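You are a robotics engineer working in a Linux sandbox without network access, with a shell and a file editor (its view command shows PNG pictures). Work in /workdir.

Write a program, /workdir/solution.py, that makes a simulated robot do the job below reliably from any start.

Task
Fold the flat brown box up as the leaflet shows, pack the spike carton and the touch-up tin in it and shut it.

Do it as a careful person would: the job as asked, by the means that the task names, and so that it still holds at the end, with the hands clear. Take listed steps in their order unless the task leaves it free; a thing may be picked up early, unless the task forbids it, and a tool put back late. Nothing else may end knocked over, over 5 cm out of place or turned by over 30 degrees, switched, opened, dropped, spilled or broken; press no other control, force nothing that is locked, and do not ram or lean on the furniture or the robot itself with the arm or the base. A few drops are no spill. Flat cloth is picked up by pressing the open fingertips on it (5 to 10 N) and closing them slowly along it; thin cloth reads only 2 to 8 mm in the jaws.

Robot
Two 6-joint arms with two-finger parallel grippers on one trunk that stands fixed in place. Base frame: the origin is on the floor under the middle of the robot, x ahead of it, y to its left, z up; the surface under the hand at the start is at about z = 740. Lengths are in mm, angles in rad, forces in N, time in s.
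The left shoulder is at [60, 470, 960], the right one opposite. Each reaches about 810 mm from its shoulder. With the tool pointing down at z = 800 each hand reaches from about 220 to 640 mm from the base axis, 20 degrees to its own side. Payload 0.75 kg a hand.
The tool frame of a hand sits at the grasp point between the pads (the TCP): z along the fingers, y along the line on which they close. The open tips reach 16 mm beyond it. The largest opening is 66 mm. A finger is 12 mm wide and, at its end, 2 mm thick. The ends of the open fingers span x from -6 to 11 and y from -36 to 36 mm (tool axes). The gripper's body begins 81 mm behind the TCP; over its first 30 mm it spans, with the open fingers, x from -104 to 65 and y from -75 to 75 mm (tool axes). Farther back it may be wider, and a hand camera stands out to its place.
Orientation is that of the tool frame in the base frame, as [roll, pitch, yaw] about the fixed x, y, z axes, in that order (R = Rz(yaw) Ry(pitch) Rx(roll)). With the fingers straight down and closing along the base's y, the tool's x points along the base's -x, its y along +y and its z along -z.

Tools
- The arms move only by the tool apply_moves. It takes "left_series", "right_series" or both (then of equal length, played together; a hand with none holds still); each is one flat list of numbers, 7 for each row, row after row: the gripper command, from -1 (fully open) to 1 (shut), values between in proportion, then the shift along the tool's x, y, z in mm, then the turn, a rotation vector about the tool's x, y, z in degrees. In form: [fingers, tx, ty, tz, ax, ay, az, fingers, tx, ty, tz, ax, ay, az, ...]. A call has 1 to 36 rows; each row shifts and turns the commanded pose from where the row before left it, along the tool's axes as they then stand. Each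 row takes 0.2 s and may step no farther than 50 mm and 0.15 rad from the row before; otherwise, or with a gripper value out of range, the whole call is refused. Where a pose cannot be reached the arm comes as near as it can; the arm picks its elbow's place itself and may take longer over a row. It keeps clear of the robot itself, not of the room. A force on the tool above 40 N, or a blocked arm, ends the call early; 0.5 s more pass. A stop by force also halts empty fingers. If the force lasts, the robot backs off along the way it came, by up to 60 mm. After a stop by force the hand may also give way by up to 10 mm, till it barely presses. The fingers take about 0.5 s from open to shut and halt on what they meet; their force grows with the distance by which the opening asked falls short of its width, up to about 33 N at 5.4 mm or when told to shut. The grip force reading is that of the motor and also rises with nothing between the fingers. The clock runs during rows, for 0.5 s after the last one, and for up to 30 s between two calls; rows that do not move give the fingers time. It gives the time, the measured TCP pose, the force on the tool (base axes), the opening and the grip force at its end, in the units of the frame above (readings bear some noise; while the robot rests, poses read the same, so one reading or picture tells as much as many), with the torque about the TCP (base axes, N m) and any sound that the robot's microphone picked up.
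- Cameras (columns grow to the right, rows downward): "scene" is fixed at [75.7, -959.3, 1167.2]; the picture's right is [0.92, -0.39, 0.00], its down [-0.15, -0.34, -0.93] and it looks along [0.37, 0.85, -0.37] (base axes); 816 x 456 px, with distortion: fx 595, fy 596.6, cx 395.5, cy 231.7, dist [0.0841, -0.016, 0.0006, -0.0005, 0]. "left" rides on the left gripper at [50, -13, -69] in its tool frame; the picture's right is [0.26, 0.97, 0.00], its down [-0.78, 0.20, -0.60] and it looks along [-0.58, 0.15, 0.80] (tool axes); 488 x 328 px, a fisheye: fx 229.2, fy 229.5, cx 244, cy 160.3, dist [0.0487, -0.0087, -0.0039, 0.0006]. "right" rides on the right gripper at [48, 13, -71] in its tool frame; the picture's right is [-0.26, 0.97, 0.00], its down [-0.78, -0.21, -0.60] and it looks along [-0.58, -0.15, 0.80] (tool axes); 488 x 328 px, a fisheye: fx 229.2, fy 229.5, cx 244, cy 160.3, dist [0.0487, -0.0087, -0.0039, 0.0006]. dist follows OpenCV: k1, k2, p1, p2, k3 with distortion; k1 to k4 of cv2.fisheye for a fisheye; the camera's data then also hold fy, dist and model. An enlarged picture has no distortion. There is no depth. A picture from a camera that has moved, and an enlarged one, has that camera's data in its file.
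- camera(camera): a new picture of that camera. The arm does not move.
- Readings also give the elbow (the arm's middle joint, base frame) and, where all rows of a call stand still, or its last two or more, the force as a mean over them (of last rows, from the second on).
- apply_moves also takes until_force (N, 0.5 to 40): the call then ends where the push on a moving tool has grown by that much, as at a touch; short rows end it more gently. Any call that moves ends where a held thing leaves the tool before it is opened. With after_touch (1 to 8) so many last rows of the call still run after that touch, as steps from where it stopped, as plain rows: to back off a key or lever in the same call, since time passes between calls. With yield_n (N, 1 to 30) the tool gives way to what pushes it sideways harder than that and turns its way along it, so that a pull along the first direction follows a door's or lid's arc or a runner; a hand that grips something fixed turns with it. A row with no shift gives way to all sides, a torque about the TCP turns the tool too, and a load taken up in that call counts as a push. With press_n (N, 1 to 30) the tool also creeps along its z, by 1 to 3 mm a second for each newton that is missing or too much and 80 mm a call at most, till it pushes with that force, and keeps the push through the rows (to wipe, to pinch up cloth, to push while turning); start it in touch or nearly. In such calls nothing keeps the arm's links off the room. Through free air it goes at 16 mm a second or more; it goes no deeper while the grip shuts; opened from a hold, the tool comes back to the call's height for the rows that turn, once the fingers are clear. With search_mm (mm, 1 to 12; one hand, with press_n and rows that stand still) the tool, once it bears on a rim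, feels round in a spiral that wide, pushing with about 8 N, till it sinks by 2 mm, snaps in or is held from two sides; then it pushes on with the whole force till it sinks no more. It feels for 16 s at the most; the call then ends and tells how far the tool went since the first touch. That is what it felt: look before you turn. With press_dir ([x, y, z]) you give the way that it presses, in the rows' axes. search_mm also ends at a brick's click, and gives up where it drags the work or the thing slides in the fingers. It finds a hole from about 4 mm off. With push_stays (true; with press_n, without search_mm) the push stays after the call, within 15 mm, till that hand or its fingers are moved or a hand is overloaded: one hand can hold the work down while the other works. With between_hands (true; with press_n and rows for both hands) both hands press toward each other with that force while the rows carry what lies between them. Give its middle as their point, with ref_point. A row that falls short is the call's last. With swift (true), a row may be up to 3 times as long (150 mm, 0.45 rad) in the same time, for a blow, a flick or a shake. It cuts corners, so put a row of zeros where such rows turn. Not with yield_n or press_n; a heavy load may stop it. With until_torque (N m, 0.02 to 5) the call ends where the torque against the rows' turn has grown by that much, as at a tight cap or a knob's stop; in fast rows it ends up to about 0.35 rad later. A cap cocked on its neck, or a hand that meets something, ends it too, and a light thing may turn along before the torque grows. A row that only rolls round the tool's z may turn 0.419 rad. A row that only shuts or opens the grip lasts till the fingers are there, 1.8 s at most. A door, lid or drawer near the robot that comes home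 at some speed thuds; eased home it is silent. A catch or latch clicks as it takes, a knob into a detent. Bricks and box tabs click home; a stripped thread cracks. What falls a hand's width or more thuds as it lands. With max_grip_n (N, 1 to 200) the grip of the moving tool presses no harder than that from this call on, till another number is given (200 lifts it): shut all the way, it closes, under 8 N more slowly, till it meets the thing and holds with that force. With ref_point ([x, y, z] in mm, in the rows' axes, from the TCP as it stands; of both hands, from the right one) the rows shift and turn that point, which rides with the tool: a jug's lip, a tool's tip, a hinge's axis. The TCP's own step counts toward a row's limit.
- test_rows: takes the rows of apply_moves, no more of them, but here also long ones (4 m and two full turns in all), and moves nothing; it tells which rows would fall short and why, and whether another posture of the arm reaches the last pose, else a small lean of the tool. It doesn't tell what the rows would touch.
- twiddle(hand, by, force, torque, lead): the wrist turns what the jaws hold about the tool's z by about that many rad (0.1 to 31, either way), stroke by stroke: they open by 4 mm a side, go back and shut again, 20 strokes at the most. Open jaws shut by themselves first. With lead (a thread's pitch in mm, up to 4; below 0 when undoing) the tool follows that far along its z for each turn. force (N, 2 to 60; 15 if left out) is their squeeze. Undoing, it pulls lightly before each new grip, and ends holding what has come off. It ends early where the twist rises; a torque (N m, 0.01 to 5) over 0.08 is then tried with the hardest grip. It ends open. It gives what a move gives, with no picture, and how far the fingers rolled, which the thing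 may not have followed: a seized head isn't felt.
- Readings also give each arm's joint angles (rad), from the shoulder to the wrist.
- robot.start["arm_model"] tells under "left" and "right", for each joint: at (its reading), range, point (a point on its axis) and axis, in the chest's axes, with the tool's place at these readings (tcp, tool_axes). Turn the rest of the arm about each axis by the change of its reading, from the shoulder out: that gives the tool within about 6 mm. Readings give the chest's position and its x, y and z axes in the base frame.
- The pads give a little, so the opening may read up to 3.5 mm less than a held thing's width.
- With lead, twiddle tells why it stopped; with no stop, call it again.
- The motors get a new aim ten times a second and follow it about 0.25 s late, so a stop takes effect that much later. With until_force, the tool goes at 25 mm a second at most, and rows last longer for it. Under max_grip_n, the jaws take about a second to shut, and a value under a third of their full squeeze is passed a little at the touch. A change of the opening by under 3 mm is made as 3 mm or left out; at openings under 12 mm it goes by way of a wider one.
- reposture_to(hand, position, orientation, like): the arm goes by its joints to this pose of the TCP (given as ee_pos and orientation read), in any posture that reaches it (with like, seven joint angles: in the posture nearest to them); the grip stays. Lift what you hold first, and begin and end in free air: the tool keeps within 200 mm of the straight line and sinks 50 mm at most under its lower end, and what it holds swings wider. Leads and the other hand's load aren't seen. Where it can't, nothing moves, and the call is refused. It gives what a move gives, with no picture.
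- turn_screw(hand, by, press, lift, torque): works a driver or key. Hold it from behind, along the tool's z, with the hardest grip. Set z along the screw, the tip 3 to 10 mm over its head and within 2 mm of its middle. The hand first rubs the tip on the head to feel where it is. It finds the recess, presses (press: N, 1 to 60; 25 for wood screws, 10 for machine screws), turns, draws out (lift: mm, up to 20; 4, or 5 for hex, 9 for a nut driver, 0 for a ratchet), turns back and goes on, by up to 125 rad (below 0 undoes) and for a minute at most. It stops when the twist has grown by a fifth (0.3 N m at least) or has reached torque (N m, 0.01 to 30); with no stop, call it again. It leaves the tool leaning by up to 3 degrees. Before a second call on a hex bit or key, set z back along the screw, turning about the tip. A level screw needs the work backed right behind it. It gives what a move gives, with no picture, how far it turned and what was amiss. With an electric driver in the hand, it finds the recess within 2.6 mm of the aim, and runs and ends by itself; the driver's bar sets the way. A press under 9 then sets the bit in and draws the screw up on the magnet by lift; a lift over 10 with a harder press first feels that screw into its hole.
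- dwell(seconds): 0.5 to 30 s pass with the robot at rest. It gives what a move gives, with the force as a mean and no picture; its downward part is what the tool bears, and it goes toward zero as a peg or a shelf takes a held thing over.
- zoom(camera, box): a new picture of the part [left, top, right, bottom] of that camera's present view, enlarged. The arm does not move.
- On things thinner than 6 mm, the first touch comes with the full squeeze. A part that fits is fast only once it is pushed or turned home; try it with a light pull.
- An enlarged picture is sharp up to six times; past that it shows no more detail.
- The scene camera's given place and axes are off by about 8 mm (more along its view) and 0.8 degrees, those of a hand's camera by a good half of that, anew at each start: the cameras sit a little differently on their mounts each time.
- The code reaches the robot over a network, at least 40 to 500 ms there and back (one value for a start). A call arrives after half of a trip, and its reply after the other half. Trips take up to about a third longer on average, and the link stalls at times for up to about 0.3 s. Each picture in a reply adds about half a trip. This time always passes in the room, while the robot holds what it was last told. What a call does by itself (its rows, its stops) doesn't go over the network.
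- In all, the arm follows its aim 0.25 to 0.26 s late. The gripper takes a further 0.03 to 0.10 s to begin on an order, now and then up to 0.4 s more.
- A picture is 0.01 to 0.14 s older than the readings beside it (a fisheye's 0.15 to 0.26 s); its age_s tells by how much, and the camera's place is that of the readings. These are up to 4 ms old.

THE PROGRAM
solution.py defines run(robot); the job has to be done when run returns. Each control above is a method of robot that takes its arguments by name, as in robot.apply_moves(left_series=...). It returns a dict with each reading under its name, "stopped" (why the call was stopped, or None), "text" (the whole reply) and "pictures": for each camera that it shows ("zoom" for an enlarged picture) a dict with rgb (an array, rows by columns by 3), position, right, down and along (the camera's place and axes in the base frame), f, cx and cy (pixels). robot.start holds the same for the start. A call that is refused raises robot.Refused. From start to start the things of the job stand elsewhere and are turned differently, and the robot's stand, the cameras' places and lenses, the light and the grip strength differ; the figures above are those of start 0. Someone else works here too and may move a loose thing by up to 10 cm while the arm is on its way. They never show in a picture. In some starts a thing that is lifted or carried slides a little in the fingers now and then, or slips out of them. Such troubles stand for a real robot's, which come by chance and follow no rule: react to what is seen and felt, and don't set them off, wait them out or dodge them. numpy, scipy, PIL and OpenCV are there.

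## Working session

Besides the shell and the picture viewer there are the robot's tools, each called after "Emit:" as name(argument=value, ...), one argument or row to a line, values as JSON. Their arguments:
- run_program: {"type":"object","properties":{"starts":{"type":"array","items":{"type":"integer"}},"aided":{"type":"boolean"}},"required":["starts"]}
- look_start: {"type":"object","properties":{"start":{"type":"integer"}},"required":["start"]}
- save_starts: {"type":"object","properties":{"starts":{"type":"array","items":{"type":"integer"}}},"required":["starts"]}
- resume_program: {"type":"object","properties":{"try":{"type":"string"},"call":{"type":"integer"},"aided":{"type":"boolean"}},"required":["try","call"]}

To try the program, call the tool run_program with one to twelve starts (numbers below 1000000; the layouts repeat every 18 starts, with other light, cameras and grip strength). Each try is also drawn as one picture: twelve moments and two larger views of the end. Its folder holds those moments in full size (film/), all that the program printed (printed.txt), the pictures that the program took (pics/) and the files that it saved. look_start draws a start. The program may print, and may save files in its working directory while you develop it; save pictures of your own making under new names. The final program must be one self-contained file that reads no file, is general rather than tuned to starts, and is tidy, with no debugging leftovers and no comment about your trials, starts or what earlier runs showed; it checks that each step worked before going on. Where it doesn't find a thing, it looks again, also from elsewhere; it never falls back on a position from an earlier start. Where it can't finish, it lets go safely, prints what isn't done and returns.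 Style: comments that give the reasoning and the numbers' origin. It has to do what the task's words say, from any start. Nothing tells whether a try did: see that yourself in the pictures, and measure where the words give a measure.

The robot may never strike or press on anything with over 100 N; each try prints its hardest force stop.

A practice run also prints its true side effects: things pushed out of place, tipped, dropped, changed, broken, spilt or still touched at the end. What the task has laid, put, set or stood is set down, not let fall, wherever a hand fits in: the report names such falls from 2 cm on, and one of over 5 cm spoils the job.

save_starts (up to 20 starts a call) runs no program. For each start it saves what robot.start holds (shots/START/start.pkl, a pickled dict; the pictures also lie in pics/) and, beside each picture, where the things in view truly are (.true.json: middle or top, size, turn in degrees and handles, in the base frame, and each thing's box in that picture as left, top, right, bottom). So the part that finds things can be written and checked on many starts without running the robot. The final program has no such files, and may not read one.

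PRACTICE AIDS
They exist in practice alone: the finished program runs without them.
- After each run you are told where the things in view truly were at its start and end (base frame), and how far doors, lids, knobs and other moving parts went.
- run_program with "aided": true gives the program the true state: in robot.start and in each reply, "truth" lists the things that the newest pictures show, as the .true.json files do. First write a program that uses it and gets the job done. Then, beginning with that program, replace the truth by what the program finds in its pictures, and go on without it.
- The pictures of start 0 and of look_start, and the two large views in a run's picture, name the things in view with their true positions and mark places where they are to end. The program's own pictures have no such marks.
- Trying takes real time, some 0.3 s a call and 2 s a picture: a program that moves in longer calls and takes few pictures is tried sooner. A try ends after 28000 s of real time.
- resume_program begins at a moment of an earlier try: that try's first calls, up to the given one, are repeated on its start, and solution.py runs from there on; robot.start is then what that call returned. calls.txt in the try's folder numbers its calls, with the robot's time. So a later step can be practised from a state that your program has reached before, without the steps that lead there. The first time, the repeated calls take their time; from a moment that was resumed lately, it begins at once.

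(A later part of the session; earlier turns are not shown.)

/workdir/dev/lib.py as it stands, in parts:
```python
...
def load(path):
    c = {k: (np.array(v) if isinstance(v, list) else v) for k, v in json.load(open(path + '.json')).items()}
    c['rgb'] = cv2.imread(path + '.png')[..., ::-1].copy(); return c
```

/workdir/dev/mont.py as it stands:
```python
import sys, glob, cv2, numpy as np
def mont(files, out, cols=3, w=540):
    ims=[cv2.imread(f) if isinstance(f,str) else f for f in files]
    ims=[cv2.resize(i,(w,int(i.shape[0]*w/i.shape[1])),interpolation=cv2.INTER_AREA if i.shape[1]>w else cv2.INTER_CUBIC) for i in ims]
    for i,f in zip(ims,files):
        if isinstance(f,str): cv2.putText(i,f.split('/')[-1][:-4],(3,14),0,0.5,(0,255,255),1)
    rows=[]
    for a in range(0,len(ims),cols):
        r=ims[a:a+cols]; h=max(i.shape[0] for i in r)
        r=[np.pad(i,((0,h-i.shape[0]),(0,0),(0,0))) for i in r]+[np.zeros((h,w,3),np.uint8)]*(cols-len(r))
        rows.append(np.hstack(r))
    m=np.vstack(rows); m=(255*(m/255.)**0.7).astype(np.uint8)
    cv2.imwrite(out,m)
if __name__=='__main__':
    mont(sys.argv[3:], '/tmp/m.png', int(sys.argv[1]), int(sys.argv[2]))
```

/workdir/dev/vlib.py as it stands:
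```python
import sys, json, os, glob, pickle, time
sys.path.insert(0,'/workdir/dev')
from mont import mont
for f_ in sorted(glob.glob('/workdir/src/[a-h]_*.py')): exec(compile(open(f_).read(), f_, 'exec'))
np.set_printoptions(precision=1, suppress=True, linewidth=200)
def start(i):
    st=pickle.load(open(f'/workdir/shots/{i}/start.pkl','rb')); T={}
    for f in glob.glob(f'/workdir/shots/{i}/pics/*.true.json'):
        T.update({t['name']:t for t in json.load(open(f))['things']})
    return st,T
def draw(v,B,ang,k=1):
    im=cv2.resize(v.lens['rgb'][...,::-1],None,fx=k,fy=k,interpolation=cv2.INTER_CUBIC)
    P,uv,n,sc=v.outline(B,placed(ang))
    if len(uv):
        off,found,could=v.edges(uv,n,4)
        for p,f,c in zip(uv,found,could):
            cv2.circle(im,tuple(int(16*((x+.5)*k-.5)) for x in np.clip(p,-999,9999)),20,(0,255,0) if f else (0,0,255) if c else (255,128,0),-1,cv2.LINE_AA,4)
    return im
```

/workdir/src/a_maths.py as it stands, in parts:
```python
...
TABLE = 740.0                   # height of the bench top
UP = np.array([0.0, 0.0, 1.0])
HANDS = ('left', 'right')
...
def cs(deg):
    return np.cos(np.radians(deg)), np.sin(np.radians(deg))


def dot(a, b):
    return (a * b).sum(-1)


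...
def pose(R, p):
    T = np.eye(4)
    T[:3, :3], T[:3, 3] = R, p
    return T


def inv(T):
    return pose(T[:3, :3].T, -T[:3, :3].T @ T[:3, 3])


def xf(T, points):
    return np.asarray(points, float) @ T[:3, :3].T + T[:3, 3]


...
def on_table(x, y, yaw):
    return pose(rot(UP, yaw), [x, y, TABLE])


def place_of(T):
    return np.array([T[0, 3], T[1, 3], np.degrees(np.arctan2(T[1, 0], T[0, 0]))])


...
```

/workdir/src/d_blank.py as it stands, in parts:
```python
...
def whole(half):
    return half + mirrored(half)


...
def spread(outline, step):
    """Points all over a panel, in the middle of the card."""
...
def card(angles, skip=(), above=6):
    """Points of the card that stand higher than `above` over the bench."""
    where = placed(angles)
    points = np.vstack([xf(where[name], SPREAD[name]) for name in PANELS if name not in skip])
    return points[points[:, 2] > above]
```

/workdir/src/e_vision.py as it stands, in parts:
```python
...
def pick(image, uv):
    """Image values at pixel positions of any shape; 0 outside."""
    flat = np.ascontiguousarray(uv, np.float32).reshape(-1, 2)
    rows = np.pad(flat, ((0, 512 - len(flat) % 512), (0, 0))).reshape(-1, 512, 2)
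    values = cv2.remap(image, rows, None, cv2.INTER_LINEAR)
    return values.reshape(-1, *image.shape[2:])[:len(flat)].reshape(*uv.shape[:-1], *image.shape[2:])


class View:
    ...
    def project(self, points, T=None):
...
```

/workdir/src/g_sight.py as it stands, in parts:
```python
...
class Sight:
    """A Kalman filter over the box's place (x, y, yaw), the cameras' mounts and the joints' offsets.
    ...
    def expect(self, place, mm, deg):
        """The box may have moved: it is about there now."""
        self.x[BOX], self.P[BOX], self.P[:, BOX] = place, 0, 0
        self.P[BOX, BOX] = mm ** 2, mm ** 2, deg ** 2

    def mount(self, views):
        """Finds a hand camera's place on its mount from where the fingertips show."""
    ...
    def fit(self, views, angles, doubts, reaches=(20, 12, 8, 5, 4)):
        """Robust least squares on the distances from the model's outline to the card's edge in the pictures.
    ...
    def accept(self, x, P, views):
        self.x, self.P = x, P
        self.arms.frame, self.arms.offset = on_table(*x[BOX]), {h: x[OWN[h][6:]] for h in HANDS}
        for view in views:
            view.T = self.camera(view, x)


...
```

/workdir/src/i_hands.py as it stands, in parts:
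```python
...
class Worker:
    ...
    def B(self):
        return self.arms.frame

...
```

Emit:
run_program(
  starts=[17,0,1,6,3,16],
  aided=true,
)

```text
start 17: the program ran to its end; ended at 15 s after 10 calls; force stops 0; side effects: none; picture: runs/070_start17/film.png
truly, at the start (base frame, mm): flat brown box middle [482.0, -186.0, 742.0], turned 169.0 degrees; spike carton middle [564.0, 74.0, 750.0], turned 19.0 degrees; flat brown box inside top [482.0, -188.0, 743.0], turned 169.0 degrees; touch-up tin middle [375.0, 83.0, 750.0], turned 42.0 degrees; flat brown box right back ear middle [350.0, -270.0, 742.0], turned to -0.0 degrees (shut 90.0, open 0.0); flat brown box right side middle [371.0, -164.0, 742.0], turned to -0.0 degrees (shut 90.0, open 0.0); flat brown box back wall middle [461.0, -292.0, 742.0], turned to -0.1 degrees (shut 90.0, open 0.0); flat brown box right lid wing middle [341.0, -377.0, 741.0], turned to -0.0 degrees (shut 90.0, open 0.0); flat brown box right front ear middle [391.0, -59.0, 742.0], turned to -0.0 degrees (shut 90.0, open 0.0); flat brown box lid middle [442.0, -393.0, 741.0], turned to 0.1 degrees (shut 90.0, open 0.0); flat brown box front wall middle [502.0, -80.0, 742.0], turned to 0.0 degrees (shut 90.0, open 0.0); flat brown box inner wall middle [514.0, -21.0, 742.0], turned to 0.0 degrees (shut 90.0, open 0.0); flat brown box wall top middle [508.0, -50.0, 742.0], turned to -0.0 degrees (shut 90.0, open 0.0); flat brown box left back ear middle [572.0, -313.0, 742.0], turned to -0.0 degrees (shut 90.0, open 0.0); flat brown box left side middle [593.0, -207.0, 742.0], turned to -0.0 degrees (shut 90.0, open 0.0); flat brown box left lid wing middle [542.0, -416.0, 741.0], turned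 to -0.0 degrees (shut 90.0, open 0.0)
truly, at the end (base frame, mm): flat brown box middle [482.0, -186.0, 742.0], turned 169.0 degrees; spike carton middle [564.0, 74.0, 750.0], turned 19.0 degrees; flat brown box inside top [482.0, -188.0, 743.0], turned 169.0 degrees; touch-up tin middle [375.0, 83.0, 750.0], turned 42.0 degrees; flat brown box right side middle [371.0, -164.0, 742.0], turned to -0.0 degrees (shut 90.0, open 0.0); flat brown box right front ear middle [391.0, -59.0, 742.0], turned to -0.0 degrees (shut 90.0, open 0.0); flat brown box front wall middle [502.0, -80.0, 742.0], turned to 0.0 degrees (shut 90.0, open 0.0); flat brown box wall top middle [508.0, -50.0, 742.0], turned to -0.0 degrees (shut 90.0, open 0.0); flat brown box inner wall middle [514.0, -21.0, 742.0], turned to 0.0 degrees (shut 90.0, open 0.0); flat brown box right back ear middle [350.0, -270.0, 742.0], turned to -0.0 degrees (shut 90.0, open 0.0); flat brown box back wall middle [461.0, -292.0, 742.0], turned to -0.1 degrees (shut 90.0, open 0.0); flat brown box left side middle [593.0, -207.0, 742.0], turned to -0.0 degrees (shut 90.0, open 0.0); flat brown box left front ear middle [613.0, -102.0, 742.0], turned to -0.0 degrees (shut 90.0, open 0.0); flat brown box left back ear middle [572.0, -313.0, 742.0], turned to -0.0 degrees (shut 90.0, open 0.0); flat brown box right lid wing middle [341.0, -377.0, 741.0], turned to -0.0 degrees (shut 90.0, open 0.0); flat brown box lid middle [442.0, -393.0, 741.0], turned to 0.1 degrees (shut 90.0, open 0.0)
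truly, parts that move: flat brown box right back ear turns from 90 (shut) to 0 (open) degrees: -0 at the start, -0 to -0 on the way, -0 at the end; flat brown box right side turns from 90 (shut) to 0 (open) degrees: -0 at the start, -0 to -0 on the way, -0 at the end; flat brown box back wall turns from 90 (shut) to 0 (open) degrees: -0.1 at the start, -0.1 to -0.1 on the way, -0.1 at the end; flat brown box right lid wing turns from 90 (shut) to 0 (open) degrees: -0 at the start, -0 to -0 on the way, -0 at the end; flat brown box right front ear turns from 90 (shut) to 0 (open) degrees: -0 at the start, -0 to -0 on the way, -0 at the end; flat brown box lid turns from 90 (shut) to 0 (open) degrees: 0.1 at the start, 0.1 to 0.1 on the way, 0.1 at the end; flat brown box front wall turns from 90 (shut) to 0 (open) degrees: 0 at the start, 0 to 0 on the way, 0 at the end; flat brown box inner wall turns from 90 (shut) to 0 (open) degrees: 0 at the start, 0 to 0 on the way, 0 at the end

start 0: the program ran to its end; ended at 11 s after 10 calls; force stops 0; side effects: none; picture: runs/070_start0/film.png
truly, at the start (base frame, mm): flat brown box middle [348.0, -198.0, 742.0], turned -157.0 degrees; spike carton middle [417.0, 92.0, 750.0], turned 35.0 degrees; flat brown box inside top [349.0, -199.0, 743.0], turned -157.0 degrees; touch-up tin middle [304.0, 113.0, 750.0], turned -9.0 degrees; flat brown box back wall middle [391.0, -298.0, 742.0], turned to -0.1 degrees (shut 90.0, open 0.0); flat brown box right side middle [244.0, -242.0, 742.0], turned to -0.0 degrees (shut 90.0, open 0.0); flat brown box right back ear middle [287.0, -341.0, 742.0], turned to -0.0 degrees (shut 90.0, open 0.0); flat brown box left side middle [453.0, -154.0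, 742.0], turned to -0.0 degrees (shut 90.0, open 0.0); flat brown box inner wall middle [283.0, -44.0, 742.0], turned to 0.0 degrees (shut 90.0, open 0.0); flat brown box front wall middle [306.0, -98.0, 742.0], turned to 0.0 degrees (shut 90.0, open 0.0); flat brown box left back ear middle [495.0, -253.0, 742.0], turned to -0.0 degrees (shut 90.0, open 0.0); flat brown box left front ear middle [410.0, -55.0, 742.0], turned to -0.0 degrees (shut 90.0, open 0.0); flat brown box wall top middle [294.0, -71.0, 742.0], turned to -0.0 degrees (shut 90.0, open 0.0); flat brown box right front ear middle [202.0, -143.0, 742.0], turned to -0.0 degrees (shut 90.0, open 0.0); flat brown box lid middle [431.0, -392.0, 741.0], turned to 0.1 degrees (shut 90.0, open 0.0); flat brown box right lid wing middle [338.0, -435.0, 741.0], turned to -0.0 degrees (shut 90.0, open 0.0)
truly, at the end (base frame, mm): flat brown box middle [348.0, -198.0, 742.0], turned -157.0 degrees; spike carton middle [417.0, 92.0, 750.0], turned 35.0 degrees; flat brown box inside top [349.0, -199.0, 743.0], turned -157.0 degrees; touch-up tin middle [304.0, 113.0, 750.0], turned -9.0 degrees; flat brown box left side middle [453.0, -154.0, 742.0], turned to -0.0 degrees (shut 90.0, open 0.0); flat brown box left front ear middle [410.0, -55.0, 742.0], turned to -0.0 degrees (shut 90.0, open 0.0); flat brown box front wall middle [306.0, -98.0, 742.0], turned to 0.0 degrees (shut 90.0, open 0.0); flat brown box left back ear middle [495.0, -253.0, 742.0], turned to -0.0 degrees (shut 90.0, open 0.0); flat brown box wall top middle [294.0, -71.0, 742.0], turned to -0.0 degrees (shut 90.0, open 0.0); flat brown box back wall middle [391.0, -298.0, 742.0], turned to -0.1 degrees (shut 90.0, open 0.0);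 flat brown box inner wall middle [283.0, -44.0, 742.0], turned to 0.0 degrees (shut 90.0, open 0.0); flat brown box right side middle [244.0, -242.0, 742.0], turned to -0.0 degrees (shut 90.0, open 0.0); flat brown box right front ear middle [202.0, -143.0, 742.0], turned to -0.0 degrees (shut 90.0, open 0.0); flat brown box left lid wing middle [527.0, -355.0, 741.0], turned to -0.0 degrees (shut 90.0, open 0.0); flat brown box right back ear middle [287.0, -341.0, 742.0], turned to -0.0 degrees (shut 90.0, open 0.0); flat brown box lid middle [431.0, -392.0, 741.0], turned to 0.1 degrees (shut 90.0, open 0.0)
truly, parts that move: flat brown box back wall turns from 90 (shut) to 0 (open) degrees: -0.1 at the start, -0.1 to -0.1 on the way, -0.1 at the end; flat brown box right side turns from 90 (shut) to 0 (open) degrees: -0 at the start, -0 to -0 on the way, -0 at the end; flat brown box right back ear turns from 90 (shut) to 0 (open) degrees: -0 at the start, -0 to -0 on the way, -0 at the end; flat brown box left side turns from 90 (shut) to 0 (open) degrees: -0 at the start, -0 to -0 on the way, -0 at the end; flat brown box inner wall turns from 90 (shut) to 0 (open) degrees: 0 at the start, 0 to 0 on the way, 0 at the end; flat brown box front wall turns from 90 (shut) to 0 (open) degrees: 0 at the start, 0 to 0 on the way, 0 at the end; flat brown box left back ear turns from 90 (shut) to 0 (open) degrees: -0 at the start, -0 to -0 on the way, -0 at the end; flat brown box left front ear turns from 90 (shut) to 0 (open) degrees: -0 at the start, -0 to -0 on the way, -0 at the end

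start 1: the program ran to its end; ended at 12 s after 10 calls; force stops 0; side effects: none; picture: runs/070_start1/film.png
truly, at the start (base frame, mm): flat brown box middle [442.0, -162.0, 741.0], turned -18.0 degrees; spike carton middle [582.0, 164.0, 752.0], turned -159.0 degrees; flat brown box inside top [443.0, -161.0, 743.0], turned -18.0 degrees; touch-up tin middle [325.0, 137.0, 750.0], turned 159.0 degrees; flat brown box left side middle [335.0, -127.0, 741.0], turned to -0.0 degrees (shut 90.0, open 0.0); flat brown box left front ear middle [301.0, -229.0, 741.0], turned to -0.0 degrees (shut 90.0, open 0.0); flat brown box front wall middle [408.0, -265.0, 741.0], turned to -0.0 degrees (shut 90.0, open 0.0); flat brown box wall top middle [399.0, -293.0, 741.0], turned to 0.0 degrees (shut 90.0, open 0.0); flat brown box inner wall middle [390.0, -321.0, 741.0], turned to 0.0 degrees (shut 90.0, open 0.0); flat brown box left back ear middle [368.0, -25.0, 741.0], turned to 0.0 degrees (shut 90.0, open 0.0); flat brown box back wall middle [476.0, -59.0, 741.0], turned to 0.0 degrees (shut 90.0, open 0.0); flat brown box right side middle [550.0, -197.0, 741.0], turned to 0.0 degrees (shut 90.0, open 0.0); flat brown box right front ear middle [516.0, -300.0, 741.0], turned to 0.0 degrees (shut 90.0, open 0.0); flat brown box right back ear middle [583.0, -95.0, 741.0], turned to 0.0 degrees (shut 90.0, open 0.0); flat brown box left lid wing middle [412.0, 74.0, 741.0], turned to 0.0 degrees (shut 90.0, open 0.0); flat brown box lid middle [508.0, 39.0, 741.0], turned to 0.0 degrees (shut 90.0, open 0.0)
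truly, at the end (base frame, mm): flat brown box middle [442.0, -162.0, 741.0], turned -18.0 degrees; spike carton middle [582.0, 164.0, 752.0], turned -159.0 degrees; flat brown box inside top [443.0, -161.0, 743.0], turned -18.0 degrees; touch-up tin middle [325.0, 137.0, 750.0], turned 159.0 degrees; flat brown box left lid wing middle [412.0, 74.0, 741.0], turned to 0.0 degrees (shut 90.0, open 0.0); flat brown box back wall middle [476.0, -59.0, 741.0], turned to 0.0 degrees (shut 90.0, open 0.0); flat brown box left side middle [335.0, -127.0, 741.0], turned to -0.0 degrees (shut 90.0, open 0.0); flat brown box lid flap middle [539.0, 132.0, 741.0], turned to -0.0 degrees (shut 90.0, open 0.0); flat brown box lid middle [508.0, 39.0, 741.0], turned to 0.0 degrees (shut 90.0, open 0.0); flat brown box left back ear middle [368.0, -25.0, 741.0], turned to 0.0 degrees (shut 90.0, open 0.0); flat brown box front wall middle [408.0, -265.0, 741.0], turned to -0.0 degrees (shut 90.0, open 0.0); flat brown box right side middle [550.0, -197.0, 741.0], turned to 0.0 degrees (shut 90.0, open 0.0); flat brown box left front ear middle [301.0, -229.0, 741.0], turned to -0.0 degrees (shut 90.0, open 0.0); flat brown box right back ear middle [583.0, -95.0, 741.0], turned to 0.0 degrees (shut 90.0, open 0.0); flat brown box wall top middle [399.0, -293.0, 741.0], turned to 0.0 degrees (shut 90.0, open 0.0); flat brown box right front ear middle [516.0, -300.0, 741.0], turned to 0.0 degrees (shut 90.0, open 0.0)
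truly, parts that move: flat brown box left side turns from 90 (shut) to 0 (open) degrees: -0 at the start, -0 to -0 on the way, -0 at the end; flat brown box left front ear turns from 90 (shut) to 0 (open) degrees: -0 at the start, -0 to -0 on the way, -0 at the end; flat brown box front wall turns from 90 (shut) to 0 (open) degrees: -0 at the start, -0 to -0 on the way, -0 at the end; flat brown box wall top turns from 90 (shut) to 0 (open) degrees: 0 at the start, 0 to 0 on the way, 0 at the end; flat brown box inner wall turns from 90 (shut) to 0 (open) degrees: 0 at the start, 0 to 0 on the way, 0 at the end; flat brown box left back ear turns from 90 (shut) to 0 (open) degrees: 0 at the start, 0 to 0 on the way, 0 at the end; flat brown box back wall turns from 90 (shut) to 0 (open) degrees: 0 at the start, 0 to 0 on the way, 0 at the end; flat brown box right side turns from 90 (shut) to 0 (open) degrees: 0 at the start, 0 to 0 on the way, 0 at the end

start 6: the program ran to its end; ended at 10 s after 10 calls; force stops 0; side effects: none; picture: runs/070_start6/film.png
truly, at the start (base frame, mm): flat brown box middle [457.0, -54.0, 742.0], turned 16.0 degrees; spike carton middle [315.0, 187.0, 753.0], turned -82.0 degrees; flat brown box inside top [456.0, -52.0, 743.0], turned 16.0 degrees; touch-up tin middle [631.0, 266.0, 750.0], turned 34.0 degrees; flat brown box left side middle [348.0, -86.0, 741.0], turned to 0.0 degrees (shut 90.0, open 0.0); flat brown box left back ear middle [318.0, 17.0, 741.0], turned to 0.0 degrees (shut 90.0, open 0.0); flat brown box left front ear middle [379.0, -189.0, 741.0], turned to 0.0 degrees (shut 90.0, open 0.0); flat brown box back wall middle [426.0, 50.0, 741.0], turned to -0.0 degrees (shut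 90.0, open 0.0); flat brown box left lid wing middle [298.0, 123.0, 741.0], turned to 0.0 degrees (shut 90.0, open 0.0); flat brown box front wall middle [487.0, -158.0, 741.0], turned to 0.0 degrees (shut 90.0, open 0.0); flat brown box lid middle [397.0, 149.0, 741.0], turned to 0.0 degrees (shut 90.0, open 0.0); flat brown box wall top middle [496.0, -186.0, 741.0], turned to 0.0 degrees (shut 90.0, open 0.0); flat brown box inner wall middle [504.0, -215.0, 741.0], turned to 0.0 degrees (shut 90.0, open 0.0); flat brown box right side middle [565.0, -22.0, 742.0], turned to -0.0 degrees (shut 90.0, open 0.0); flat brown box right back ear middle [535.0, 81.0, 742.0], turned to 0.0 degrees (shut 90.0, open 0.0)
truly, at the end (base frame, mm): flat brown box middle [457.0, -54.0, 742.0], turned 16.0 degrees; spike carton middle [315.0, 187.0, 753.0], turned -82.0 degrees; flat brown box inside top [456.0, -52.0, 743.0], turned 16.0 degrees; touch-up tin middle [631.0, 266.0, 750.0], turned 34.0 degrees; flat brown box lid middle [397.0, 149.0, 741.0], turned to 0.0 degrees (shut 90.0, open 0.0); flat brown box right lid wing middle [494.0, 181.0, 741.0], turned to 0.0 degrees (shut 90.0, open 0.0); flat brown box back wall middle [426.0, 50.0, 741.0], turned to -0.0 degrees (shut 90.0, open 0.0); flat brown box front wall middle [487.0, -158.0, 741.0], turned to 0.0 degrees (shut 90.0, open 0.0); flat brown box left front ear middle [379.0, -189.0, 741.0], turned to 0.0 degrees (shut 90.0, open 0.0); flat brown box wall top middle [496.0, -186.0, 741.0], turned to 0.0 degrees (shut 90.0, open 0.0); flat brown box left side middle [348.0, -86.0, 741.0], turned to 0.0 degrees (shut 90.0, open 0.0); flat brown box lid flap middle [369.0, 243.0, 741.0], turned to 0.0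 degrees (shut 90.0, open 0.0); flat brown box right back ear middle [535.0, 81.0, 742.0], turned to 0.0 degrees (shut 90.0, open 0.0); flat brown box left lid wing middle [298.0, 123.0, 741.0], turned to 0.0 degrees (shut 90.0, open 0.0); flat brown box inner wall middle [504.0, -215.0, 741.0], turned to 0.0 degrees (shut 90.0, open 0.0); flat brown box left back ear middle [318.0, 17.0, 741.0], turned to 0.0 degrees (shut 90.0, open 0.0)
truly, parts that move: flat brown box left side turns from 90 (shut) to 0 (open) degrees: 0 at the start, 0 to 0 on the way, 0 at the end; flat brown box left back ear turns from 90 (shut) to 0 (open) degrees: 0 at the start, 0 to 0 on the way, 0 at the end; flat brown box left front ear turns from 90 (shut) to 0 (open) degrees: 0 at the start, 0 to 0 on the way, 0 at the end; flat brown box back wall turns from 90 (shut) to 0 (open) degrees: -0 at the start, -0 to -0 on the way, -0 at the end; flat brown box left lid wing turns from 90 (shut) to 0 (open) degrees: 0 at the start, 0 to 0 on the way, 0 at the end; flat brown box front wall turns from 90 (shut) to 0 (open) degrees: 0 at the start, 0 to 0 on the way, 0 at the end; flat brown box lid turns from 90 (shut) to 0 (open) degrees: 0 at the start, 0 to 0 on the way, 0 at the end; flat brown box wall top turns from 90 (shut) to 0 (open) degrees: 0 at the start, 0 to 0 on the way, 0 at the end

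start 3: the program ran to its end; ended at 12 s after 10 calls; force stops 0; side effects: none; picture: runs/070_start3/film.png
truly, at the start (base frame, mm): flat brown box middle [442.0, 9.0, 742.0], turned -164.0 degrees; spike carton middle [620.0, 271.0, 750.0], turned 24.0 degrees; flat brown box inside top [442.0, 8.0, 743.0], turned -164.0 degrees; touch-up tin middle [347.0, 264.0, 750.0], turned 120.0 degrees; flat brown box right side middle [333.0, -23.0, 742.0], turned to -0.0 degrees (shut 90.0, open 0.0); flat brown box right front ear middle [303.0, 81.0, 742.0], turned to -0.0 degrees (shut 90.0, open 0.0); flat brown box right back ear middle [364.0, -126.0, 742.0], turned to -0.0 degrees (shut 90.0, open 0.0); flat brown box inner wall middle [395.0, 170.0, 742.0], turned to 0.0 degrees (shut 90.0, open 0.0); flat brown box wall top middle [403.0, 142.0, 742.0], turned to -0.0 degrees (shut 90.0, open 0.0); flat brown box front wall middle [411.0, 113.0, 742.0], turned to 0.0 degrees (shut 90.0, open 0.0); flat brown box back wall middle [473.0, -94.0, 742.0], turned to -0.1 degrees (shut 90.0, open 0.0); flat brown box right lid wing middle [404.0, -225.0, 741.0], turned to -0.0 degrees (shut 90.0, open 0.0); flat brown box left front ear middle [520.0, 144.0, 742.0], turned to -0.0 degrees (shut 90.0, open 0.0); flat brown box left side middle [551.0, 41.0, 742.0], turned to -0.0 degrees (shut 90.0, open 0.0); flat brown box lid middle [502.0, -193.0, 741.0], turned to 0.1 degrees (shut 90.0, open 0.0); flat brown box left back ear middle [581.0, -62.0, 742.0], turned to -0.0 degrees (shut 90.0, open 0.0)
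truly, at the end (base frame, mm): flat brown box middle [442.0, 9.0, 742.0], turned -164.0 degrees; spike carton middle [620.0, 271.0, 750.0], turned 24.0 degrees; flat brown box inside top [442.0, 8.0, 743.0], turned -164.0 degrees; touch-up tin middle [347.0, 264.0, 750.0], turned 120.0 degrees; flat brown box wall top middle [403.0, 142.0, 742.0], turned to -0.0 degrees (shut 90.0, open 0.0); flat brown box front wall middle [411.0, 113.0, 742.0], turned to 0.0 degrees (shut 90.0, open 0.0); flat brown box inner wall middle [395.0, 170.0, 742.0], turned to 0.0 degrees (shut 90.0, open 0.0); flat brown box back wall middle [473.0, -94.0, 742.0], turned to -0.1 degrees (shut 90.0, open 0.0); flat brown box right back ear middle [364.0, -126.0, 742.0], turned to -0.0 degrees (shut 90.0, open 0.0); flat brown box left front ear middle [520.0, 144.0, 742.0], turned to -0.0 degrees (shut 90.0, open 0.0); flat brown box lid middle [502.0, -193.0, 741.0], turned to 0.1 degrees (shut 90.0, open 0.0); flat brown box right lid wing middle [404.0, -225.0, 741.0], turned to -0.0 degrees (shut 90.0, open 0.0); flat brown box right front ear middle [303.0, 81.0, 742.0], turned to -0.0 degrees (shut 90.0, open 0.0); flat brown box left side middle [551.0, 41.0, 742.0], turned to -0.0 degrees (shut 90.0, open 0.0); flat brown box right side middle [333.0, -23.0, 742.0], turned to -0.0 degrees (shut 90.0, open 0.0); flat brown box left back ear middle [581.0, -62.0, 742.0], turned to -0.0 degrees (shut 90.0, open 0.0)
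truly, parts that move: flat brown box right side turns from 90 (shut) to 0 (open) degrees: -0 at the start, -0 to -0 on the way, -0 at the end; flat brown box right front ear turns from 90 (shut) to 0 (open) degrees: -0 at the start, -0 to -0 on the way, -0 at the end; flat brown box right back ear turns from 90 (shut) to 0 (open) degrees: -0 at the start, -0 to -0 on the way, -0 at the end; flat brown box inner wall turns from 90 (shut) to 0 (open) degrees: 0 at the start, 0 to 0 on the way, 0 at the end; flat brown box wall top turns from 90 (shut) to 0 (open) degrees: -0 at the start, -0 to -0 on the way, -0 at the end; flat brown box front wall turns from 90 (shut) to 0 (open) degrees: 0 at the start, 0 to 0 on the way, 0 at the end; flat brown box back wall turns from 90 (shut) to 0 (open) degrees: -0.1 at the start, -0.1 to -0.1 on the way, -0.1 at the end; flat brown box right lid wing turns from 90 (shut) to 0 (open) degrees: -0 at the start, -0 to -0 on the way, -0 at the end

start 16: the program ran to its end; ended at 15 s after 10 calls; force stops 0; side effects: none; picture: runs/070_start16/film.png
truly, at the start (base frame, mm): flat brown box middle [546.0, -244.0, 741.0], turned 30.0 degrees; spike carton middle [340.0, 25.0, 753.0], turned -114.0 degrees; flat brown box inside top [545.0, -242.0, 743.0], turned 30.0 degrees; touch-up tin middle [454.0, 131.0, 750.0], turned -137.0 degrees; flat brown box lid flap middle [392.0, 25.0, 741.0], turned to -0.0 degrees (shut 90.0, open 0.0); flat brown box lid middle [441.0, -60.0, 742.0], turned to 0.0 degrees (shut 90.0, open 0.0); flat brown box left lid wing middle [351.0, -108.0, 742.0], turned to 0.0 degrees (shut 90.0, open 0.0); flat brown box right lid wing middle [528.0, -6.0, 742.0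], turned to 0.0 degrees (shut 90.0, open 0.0); flat brown box left side middle [448.0, -300.0, 741.0], turned to 0.0 degrees (shut 90.0, open 0.0); flat brown box left back ear middle [395.0, -206.0, 741.0], turned to 0.0 degrees (shut 90.0, open 0.0); flat brown box back wall middle [492.0, -150.0, 741.0], turned to -0.0 degrees (shut 90.0, open 0.0); flat brown box left front ear middle [502.0, -393.0, 742.0], turned to 0.0 degrees (shut 90.0, open 0.0); flat brown box right back ear middle [591.0, -94.0, 741.0], turned to 0.0 degrees (shut 90.0, open 0.0); flat brown box front wall middle [600.0, -338.0, 741.0], turned to -0.0 degrees (shut 90.0, open 0.0); flat brown box wall top middle [615.0, -363.0, 741.0], turned to 0.0 degrees (shut 90.0, open 0.0); blue spike middle [551.0, -555.0, 785.0], turned -90.0 degrees
truly, at the end (base frame, mm): flat brown box middle [546.0, -244.0, 741.0], turned 30.0 degrees; spike carton middle [340.0, 25.0, 753.0], turned -114.0 degrees; flat brown box inside top [545.0, -242.0, 743.0], turned 30.0 degrees; touch-up tin middle [454.0, 131.0, 750.0], turned -137.0 degrees; flat brown box back wall middle [492.0, -150.0, 741.0], turned to -0.0 degrees (shut 90.0, open 0.0); flat brown box lid middle [441.0, -60.0, 742.0], turned to 0.0 degrees (shut 90.0, open 0.0); flat brown box left back ear middle [395.0, -206.0, 741.0], turned to 0.0 degrees (shut 90.0, open 0.0); flat brown box left lid wing middle [351.0, -108.0, 742.0], turned to 0.0 degrees (shut 90.0, open 0.0); flat brown box lid flap middle [392.0, 25.0, 741.0], turned to -0.0 degrees (shut 90.0, open 0.0); flat brown box right lid wing middle [528.0, -6.0, 742.0], turned to 0.0 degrees (shut 90.0, open 0.0); flat brown box left side middle [448.0, -300.0, 741.0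], turned to 0.0 degrees (shut 90.0, open 0.0); flat brown box right back ear middle [591.0, -94.0, 741.0], turned to 0.0 degrees (shut 90.0, open 0.0); flat brown box right side middle [644.0, -187.0, 741.0], turned to -0.0 degrees (shut 90.0, open 0.0); flat brown box front wall middle [600.0, -338.0, 741.0], turned to -0.0 degrees (shut 90.0, open 0.0); flat brown box left front ear middle [502.0, -393.0, 742.0], turned to 0.0 degrees (shut 90.0, open 0.0); flat brown box wall top middle [615.0, -363.0, 741.0], turned to 0.0 degrees (shut 90.0, open 0.0)
truly, parts that move: flat brown box lid flap turns from 90 (shut) to 0 (open) degrees: -0 at the start, -0 to -0 on the way, -0 at the end; flat brown box lid turns from 90 (shut) to 0 (open) degrees: 0 at the start, 0 to 0 on the way, 0 at the end; flat brown box left lid wing turns from 90 (shut) to 0 (open) degrees: 0 at the start, 0 to 0 on the way, 0 at the end; flat brown box right lid wing turns from 90 (shut) to 0 (open) degrees: 0 at the start, 0 to 0 on the way, 0 at the end; flat brown box left side turns from 90 (shut) to 0 (open) degrees: 0 at the start, 0 to 0 on the way, 0 at the end; flat brown box left back ear turns from 90 (shut) to 0 (open) degrees: 0 at the start, 0 to 0 on the way, 0 at the end; flat brown box back wall turns from 90 (shut) to 0 (open) degrees: -0 at the start, -0 to -0 on the way, -0 at the end; flat brown box left front ear turns from 90 (shut) to 0 (open) degrees: 0 at the start, 0 to 0 on the way, 0 at the end
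```

```bash
cd /workdir; for d in runs/070*; do echo $d; cat $d/log.txt; done
cat >> dev/vlib.py <<'E'
class FakeArms:
    def __init__(s): s.frame=np.eye(4); s.offset={h:np.zeros(6) for h in HANDS}; s.cur=None
    def read(s,h): r=s.cur['read']; return pose(Rotation.from_euler('xyz',r[h+'_orientation']).as_matrix(),r[h+'_ee_pos'])
class FakeRobot:
    def __init__(s,A): s.A=A
    def camera(s,camera): return {'pictures':{camera:s.A.cur['picture']}}
class Replay:
    def __init__(s,run):
        s.dir=sorted(glob.glob(f'/workdir/runs/{run}'))[-1]; s.shots=pickle.load(open(s.dir+'/shots.pkl','rb')); s.A=FakeArms(); s.S=Sight(FakeRobot(s.A),s.A)
        s.views=[s.view(k) for k in range(7)]
        for h in HANDS: s.S.mount([v for v in s.views if v.name==h])
        s.S.expect(s.shots[0]['place'],20,5); x,P,_,s.q=s.S.fit(s.views,{},{},(34,26,18,12,8,5,4)); s.S.accept(x,P,s.views)
    def view(s,k): s.A.cur=s.shots[k]; return s.S.view(s.shots[k]['name'])
E
cat > /tmp/v10.py <<'E'
exec(open('/workdir/dev/vlib.py').read())
R=Replay('070_start0'); print(R.q)
mont([v.lens['rgb'][...,::-1] for v in R.views[:6]],'/tmp/m.png',3,488)
E
python3 /tmp/v10.py
```

```text
runs/070_start0
box [ 352.2 -206.7 -156.8] true [ 348. -198. -157.] time 17 10
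[ 2.3  2.6  0.5 -1.1  0.   0. ] [ 2.8  6.7 -9.1 -0.3 -0.2 -0.3 -0.2 -0.7 -0.1 -2.  -2.2 -0.3] [-0.5 -2.2  5.1 -0.6  0.1  0.3  0.8 -0.1 -0.3 -3.2 -0.1  4. ]
runs/070_start1
box [ 451.7 -160.8  -18.5] true [ 442. -162.  -18.] time 20 15
[ 6.1 -7.  11.5  0.   0.5 -0.3] [-0.7 -2.1 15.8  0.  -0.  -0.   0.1 -0.4 -1.   0.1 -1.3 -2.7] [ 0.1 -3.5 -2.4 -0.4  0.1  0.2  0.7  0.3  0.3 -1.6 -3.6 -0.8]
runs/070_start16
box [ 541.7 -243.    29.5] true [ 546. -244.   30.] time 21 16
[ -0.6  -1.5 -10.   -0.7  -0.3  -0.4] [-2.9  2.   3.6  0.3  0.3  0.1 -1.2 -0.2 -0.2  3.9  0.7  0.2] [ 0.4  2.9  8.   0.   0.2  0.4  0.5  0.7  0.8 -1.  -0.3  0.3]
runs/070_start17
box [ 484.7 -193.4  169.3] true [ 482. -186.  169.] time 22 14
[ 5.2 -6.9 -2.3 -0.1 -0.6  0.3] [-0.9  2.6 -5.1  0.  -0.4 -0.2  0.2 -0.5 -0.5 -3.  -1.4 -2.2] [ 0.5  1.5  0.6 -0.2 -0.1  0.2 -0.   0.1  0.  -1.5 -0.2 -0.4]
runs/070_start3
box [ 444.5   11.5 -163. ] true [ 442.    9. -164.] time 18 14
[-0.   2.8  8.   0.3 -0.3  0.2] [ 6.2 -2.7 -5.1 -0.2  0.2 -0.  -0.5 -0.7 -0.8  2.8  0.8  2.1] [-2.5  3.8 -3.7 -0.   0.1  0.2 -0.3 -0.5 -1.1  1.6  0.7  0.1]
runs/070_start6
box [457.1 -48.6  16.5] true [457. -54.  16.] time 17 11
[ 2.6  1.4 -0.9 -0.7  0.1 -0.4] [ -2.4  -4.4 -11.5  -0.1   0.5   0.3  -1.    0.1   0.1   3.5  -0.3   3.7] [ 1.9 -0.6  6.1 -0.4  0.3  0.3  0.6 -0.   0.1 -0.1 -1.3  2.3]
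[(np.float64(1.0), np.int64(113)), (np.float64(1.0), np.int64(179)), (np.float64(0.7142857142857143), np.int64(49)), (np.float64(0.9209039548022598), np.int64(177)), (np.float64(1.0), np.int64(89)), (np.float64(0.9411764705882353), np.int64(34)), (np.float64(0.8823529411764706), np.int64(272))]
```

View /tmp/m.png

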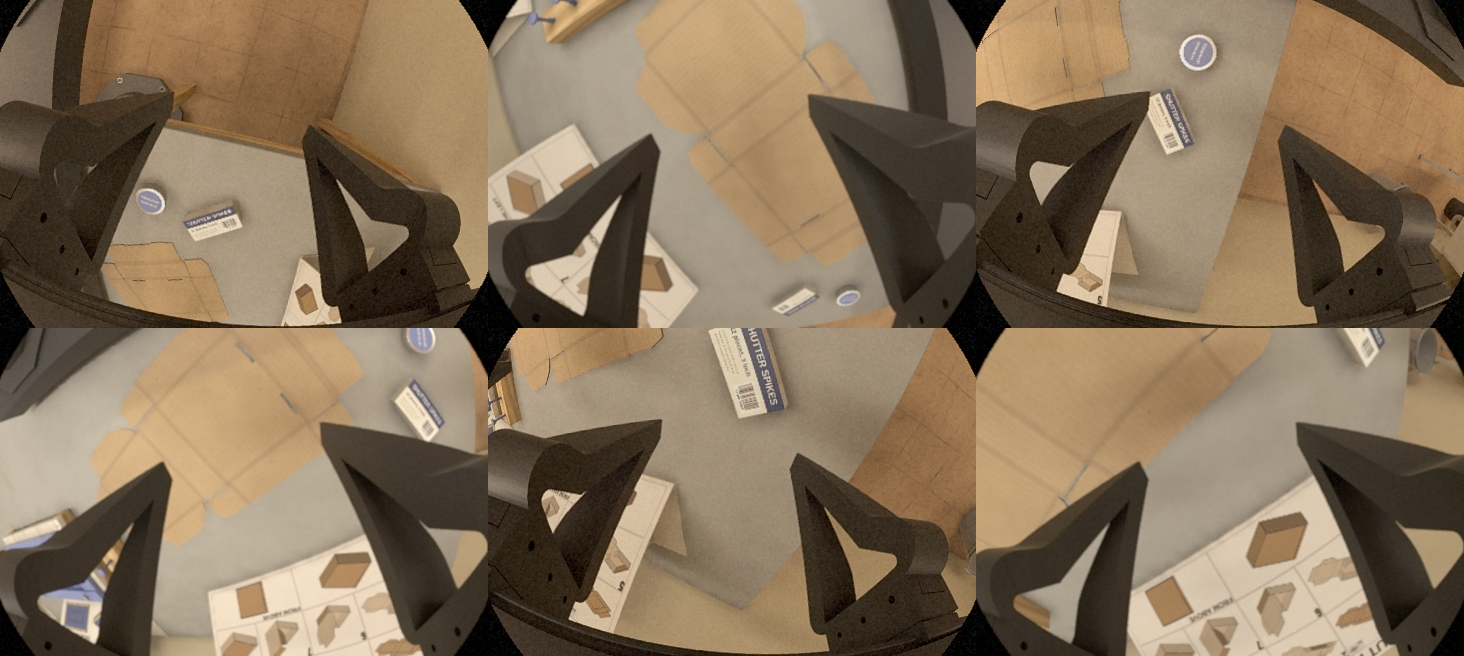

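```bash
cd /workdir; cat > /tmp/v11.py <<'E'
exec(open('/workdir/dev/vlib.py').read())
ims=[]
for run in ('070_start0','070_start16','070_start6','070_start17'):
    R=Replay(run); T=R.shots[0]['T']; row=[]
    for n in ('spike carton','touch-up tin'):
        c=np.array(T[n]['centre']); top=T[n]['foot_top_z'][1]
        X,Y=np.meshgrid(np.arange(70,-70,-1.),np.arange(70,-70,-1.),indexing='ij'); P=np.stack([c[0]+X,c[1]+Y,0*X+top],-1)
        for v in [R.views[k] for k in (0,2,4,3,6)]:
            uv=v.project(P); ims.append(pick(v.lens['rgb'],uv)[...,::-1].copy())
            if v is R.views[2]:
                m=np.hypot(X,Y)<(18 if n[0]=='t' else 24); t,l=pick(v.tint,uv)[m],pick(v.light,uv)[m]
                print(run,n,np.round(np.percentile(t,[5,25,50,75,95]),2).tolist(),np.round(np.percentile(l,[5,25,50,75,95]),2).tolist())
mont(ims,'/tmp/m.png',10,150)
E
python3 /tmp/v11.py | sed -E 's/([0-9]\.[0-9]{2})[0-9]+/\1/g'
```

```text
070_start0 spike carton [-0.75, -0.55, -0.25, -0.08, 0.17] [-0.62, -0.36, -0.04, 0.38, 0.46]
070_start0 touch-up tin [-1.12, -1.01, -0.82, -0.47, 0.18] [-0.31, -0.03, 0.03, 0.2, 0.38]
070_start16 spike carton [-0.76, -0.52, -0.38, -0.25, 0.01] [-0.51, -0.26, 0.24, 0.45, 0.49]
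070_start16 touch-up tin [-1.18, -1.12, -0.98, -0.84, -0.72] [0.01, 0.02, 0.05, 0.17, 0.28]
070_start6 spike carton [-0.67, -0.31, -0.16, -0.03, 0.07] [-0.58, 0.0, 0.35, 0.43, 0.46]
070_start6 touch-up tin [-1.18, -1.01, -0.88, -0.78, -0.4] [-0.14, -0.11, -0.07, 0.03, 0.12]
070_start17 spike carton [-0.67, -0.54, -0.38, -0.26, 0.23] [-0.54, -0.38, -0.13, 0.25, 0.33]
070_start17 touch-up tin [-1.07, -0.94, -0.82, -0.69, -0.17] [-0.17, -0.14, -0.06, 0.04, 0.26]
```

View /tmp/m.png

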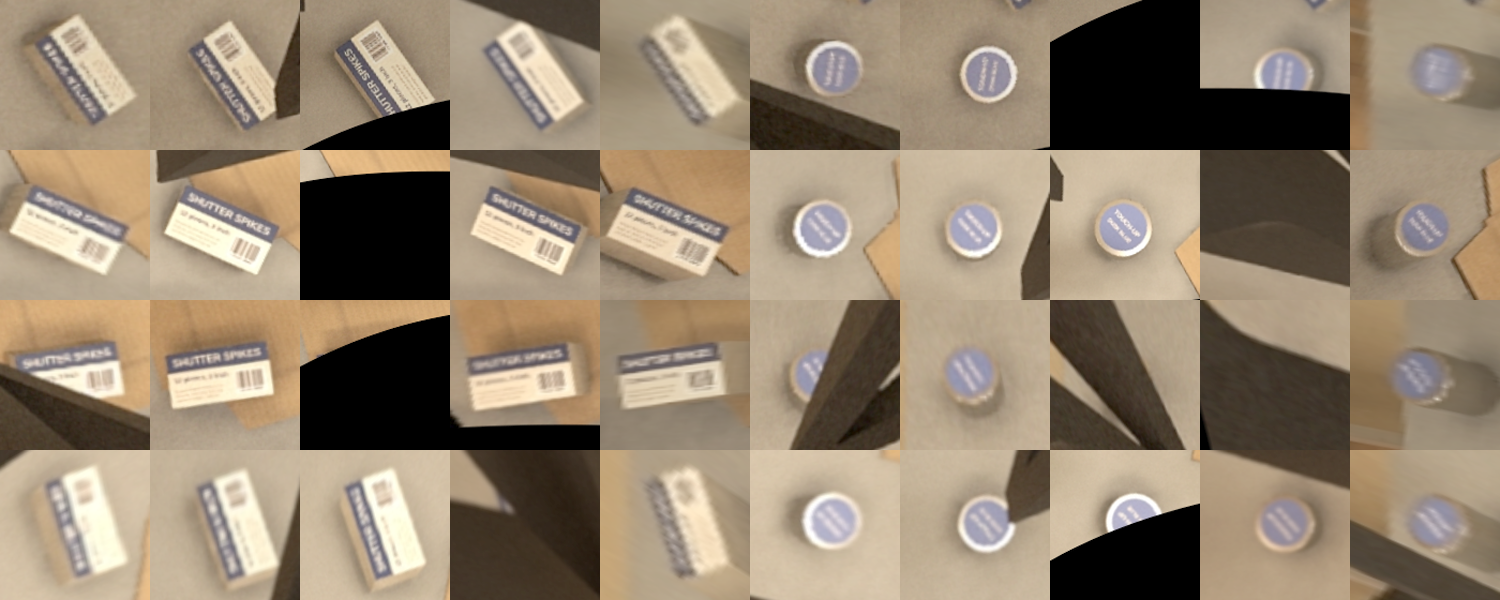

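```bash
cd /workdir; cat > src/h_items.py <<'E'

# ---------------------------------------------------------------- the bench and the things on it

# Where the hands look from at first. Fingertip (left hand; the right one mirrors it), way and angle of
# the lean, and the line on which the jaws close.
SURVEY = [(np.array([400, 330, 230]), np.array([0, 1]), 16, np.array([1, 0, 0])),
          (np.array([370, 150, 260]), np.array([-1, 0]), 12, np.array([0, 1, 0])),
          (np.array([350, 120, 170]), np.array([0, -1]), 20, np.array([0, 1, 0]))]
# An item's frame lies under its middle; the jaws close along its y. Sizes as measured in pictures.
CARTON, TIN = 'spike carton', 'touch-up tin'
ITEM_WIDTH, ITEM_HEIGHT = {CARTON: 50.0, TIN: 54.0}, 20.5
ITEM_POINTS = {CARTON: spread(whole([(47.5, -25), (47.5, 25)]), 12) + 18 * UP,
               TIN: spread([27 * np.array(cs(a)) for a in range(0, 360, 30)], 14) + 18 * UP}
BENCH_X, BENCH_Y = np.arange(180, 760, 5.0), np.arange(-560, 480, 5.0)


def from_above(views, xs, ys, height, layers):
    """Some layers of the views, laid on a level plane and averaged, and how well each cell was seen."""
    grid = np.stack(np.meshgrid(xs, ys, [TABLE + height], indexing='ij'), -1)[:, :, 0]
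    total, weight = 0, 1e-9
    for view in views:
        uv, ray = view.project(grid), grid - view.T[:3, 3]
        # Near, steep views count most: they are sharp, and tall things hide little in them.
        w = pick(view.known, uv) * (ray[..., 2] / dot(ray, ray) * 300) ** 4 * (ray @ view.T[:3, 2] > 0)
        total, weight = total + pick(np.dstack(layers(view)), uv).reshape(*w.shape, -1) * w[..., None], weight + w
    return total / weight[..., None], weight


def item_marks(name, x, y):
    """The tests for an item at these points of its frame: (layer, where it is high, where it is low)."""
    if name == TIN:
        r = np.hypot(x, y)
        return [(0, r < 21, (r > 22) & (r < 30))]
    top, near = (abs(x) < 47.5) & (abs(y) < 25), (abs(x) < 56) & (abs(y) < 33)
    stripe = top & (y > 9)
    return [(0, stripe, near & ~stripe & (y > 0)), (1, top & ~stripe, near & ~top | stripe)]


def find_item(views, name, xs, ys, yaws):
    """The best place for an item on this grid, and how well it fits. The tin's lid is blue; the
    carton is white with a blue stripe along one side."""
    step = xs[1] - xs[0]
    pad = step * np.arange(1, int(66 / step))
    wide = [np.r_[v[0] - pad[::-1], v, v[-1] + pad] for v in (xs, ys)]
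    layers = lambda view: [np.clip(-view.tint / 0.6 - 0.3, 0, 1), np.clip(view.light / 0.4, -0.5, 1)]
    picture = from_above(views, *wide, ITEM_HEIGHT, layers)[0].astype(np.float32)
    u, v = np.meshgrid(*[np.r_[-pad[::-1], 0, pad]] * 2, indexing='ij')
    best = -1.0, None
    for yaw in yaws if name == CARTON else [0]:
        c, s = cs(yaw)
        scores = [cv2.matchTemplate(np.ascontiguousarray(picture[..., layer]), np.float32(high / high.sum() - low / low.sum()), cv2.TM_CCORR)
                  for layer, high, low in item_marks(name, c * u + s * v, c * v - s * u)]
        score = np.prod(np.maximum(scores, 0), 0) ** (1 / len(scores))
        i, j = np.unravel_index(score.argmax(), score.shape)
        best = max(best, (score[i, j], (xs[i], ys[j], yaw)), key=lambda entry: entry[0])
    return best


def locate_item(views, name, near=None, within=0):
    """The pose of an item, looked for near a place or all over the bench; None if it does not show."""
    xs, ys = (np.arange(200, 700, 4.0), np.arange(-420, 440, 4.0)) if near is None else (v + np.arange(-within, within + 1, 4.0) for v in near[:2])
    x, y, yaw = find_item(views, name, xs, ys, range(0, 360, 10))[1]
    fine = np.arange(-6, 6.1, 1.0)
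    score, place = find_item(views, name, x + fine, y + fine, yaw + 1.5 * fine)
    return on_table(*place) if score > 0.35 else None


def bench_map(views, covered):
    """Which cells are bare bench, or bench under the box or an item (`covered`: points of those)."""
    grey = lambda view: [((abs(view.tint) < 0.3) & (view.light > -0.5) & (view.light < 0.25)).astype(np.float32)]
    share, weight = from_above(views, BENCH_X, BENCH_Y, 0, grey)
    free = ((share[..., 0] > 0.5) & (weight > 1e-3)).astype(np.uint8)
    for x, y, z in covered:
        cv2.circle(free, (round((y - BENCH_Y[0]) / 5), round((x - BENCH_X[0]) / 5)), 3 if z < TABLE + 6 else 5, 1, -1)
    free = cv2.morphologyEx(cv2.medianBlur(free, 5), cv2.MORPH_OPEN, np.ones((9, 9), np.uint8))
    _, labels, stats, _ = cv2.connectedComponentsWithStats(free)
    return labels == 1 + stats[1:, cv2.CC_STAT_AREA].argmax()
E
cat > /tmp/v12.py <<'E'
exec(open('/workdir/dev/vlib.py').read())
ims=[]
for d in sorted(glob.glob('/workdir/runs/'+sys.argv[1]+'*')):
    R=Replay(d.split('/')[-1]); T=R.shots[0]['T']; B=R.A.frame; Bt=on_table(*R.shots[0]['place']); cov=[xf(B,card({},above=-9))]; o=d[-8:]
    for n in (CARTON,TIN):
        t=time.time(); P=locate_item(R.views,n); t=time.time()-t
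        tr=B@inv(Bt)@on_table(*T[n]['centre'][:2],T[n]['yaw']); p=place_of(P)
        sc=find_item(R.views,n,p[0]+np.arange(-2,3.),p[1]+np.arange(-2,3.),[p[2]])[0]
        o+=' %s err %s score %.2f t %.1f'%(n[:5],p-place_of(tr),sc,t); cov.append(xf(P,ITEM_POINTS[n]))
    print(o)
    m=bench_map(R.views,np.vstack(cov))
    rgb=from_above(R.views,BENCH_X,BENCH_Y,0,lambda v:[v.lens['rgb'].astype(np.float32)])[0].astype(np.uint8)
    im=cv2.resize(rgb[::-1,::-1,::-1],None,fx=2.5,fy=2.5); mm=cv2.resize(m[::-1,::-1].astype(np.uint8),None,fx=2.5,fy=2.5)
    cv2.drawContours(im,cv2.findContours(mm,cv2.RETR_LIST,cv2.CHAIN_APPROX_NONE)[0],-1,(0,255,0),1); ims.append(im)
mont(ims,'/tmp/m.png',3,520)
E
python3 /tmp/v12.py 070
```

```text
0_start0 spike err [-2.9 -2.2  0.3] score 0.84 t 0.5 touch err [-0.8 -2.8  8.8] score 0.71 t 0.3
0_start1 spike err [0.3 2.7 1. ] score 0.82 t 0.3 touch err [  -2.5   -0.4 -158.5] score 0.78 t 0.1
_start16 spike err [-3.2 -0.8 -0. ] score 0.84 t 0.2 touch err [ -1.1   0.2 137.5] score 0.83 t 0.1
_start17 spike err [-0.3 -3.4 -0.8] score 0.71 t 0.3 touch err [  2.8  -0.3 -42.3] score 0.61 t 0.3
0_start3 spike err [ 2.3 -4.7  0.5] score 0.70 t 0.5 touch err [   4.1   -0.9 -121. ] score 0.85 t 0.3
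0_start6 spike err [1.  1.9 0. ] score 0.78 t 0.2 touch err [  5.7  -0.7 -34.5] score 0.91 t 0.1
```

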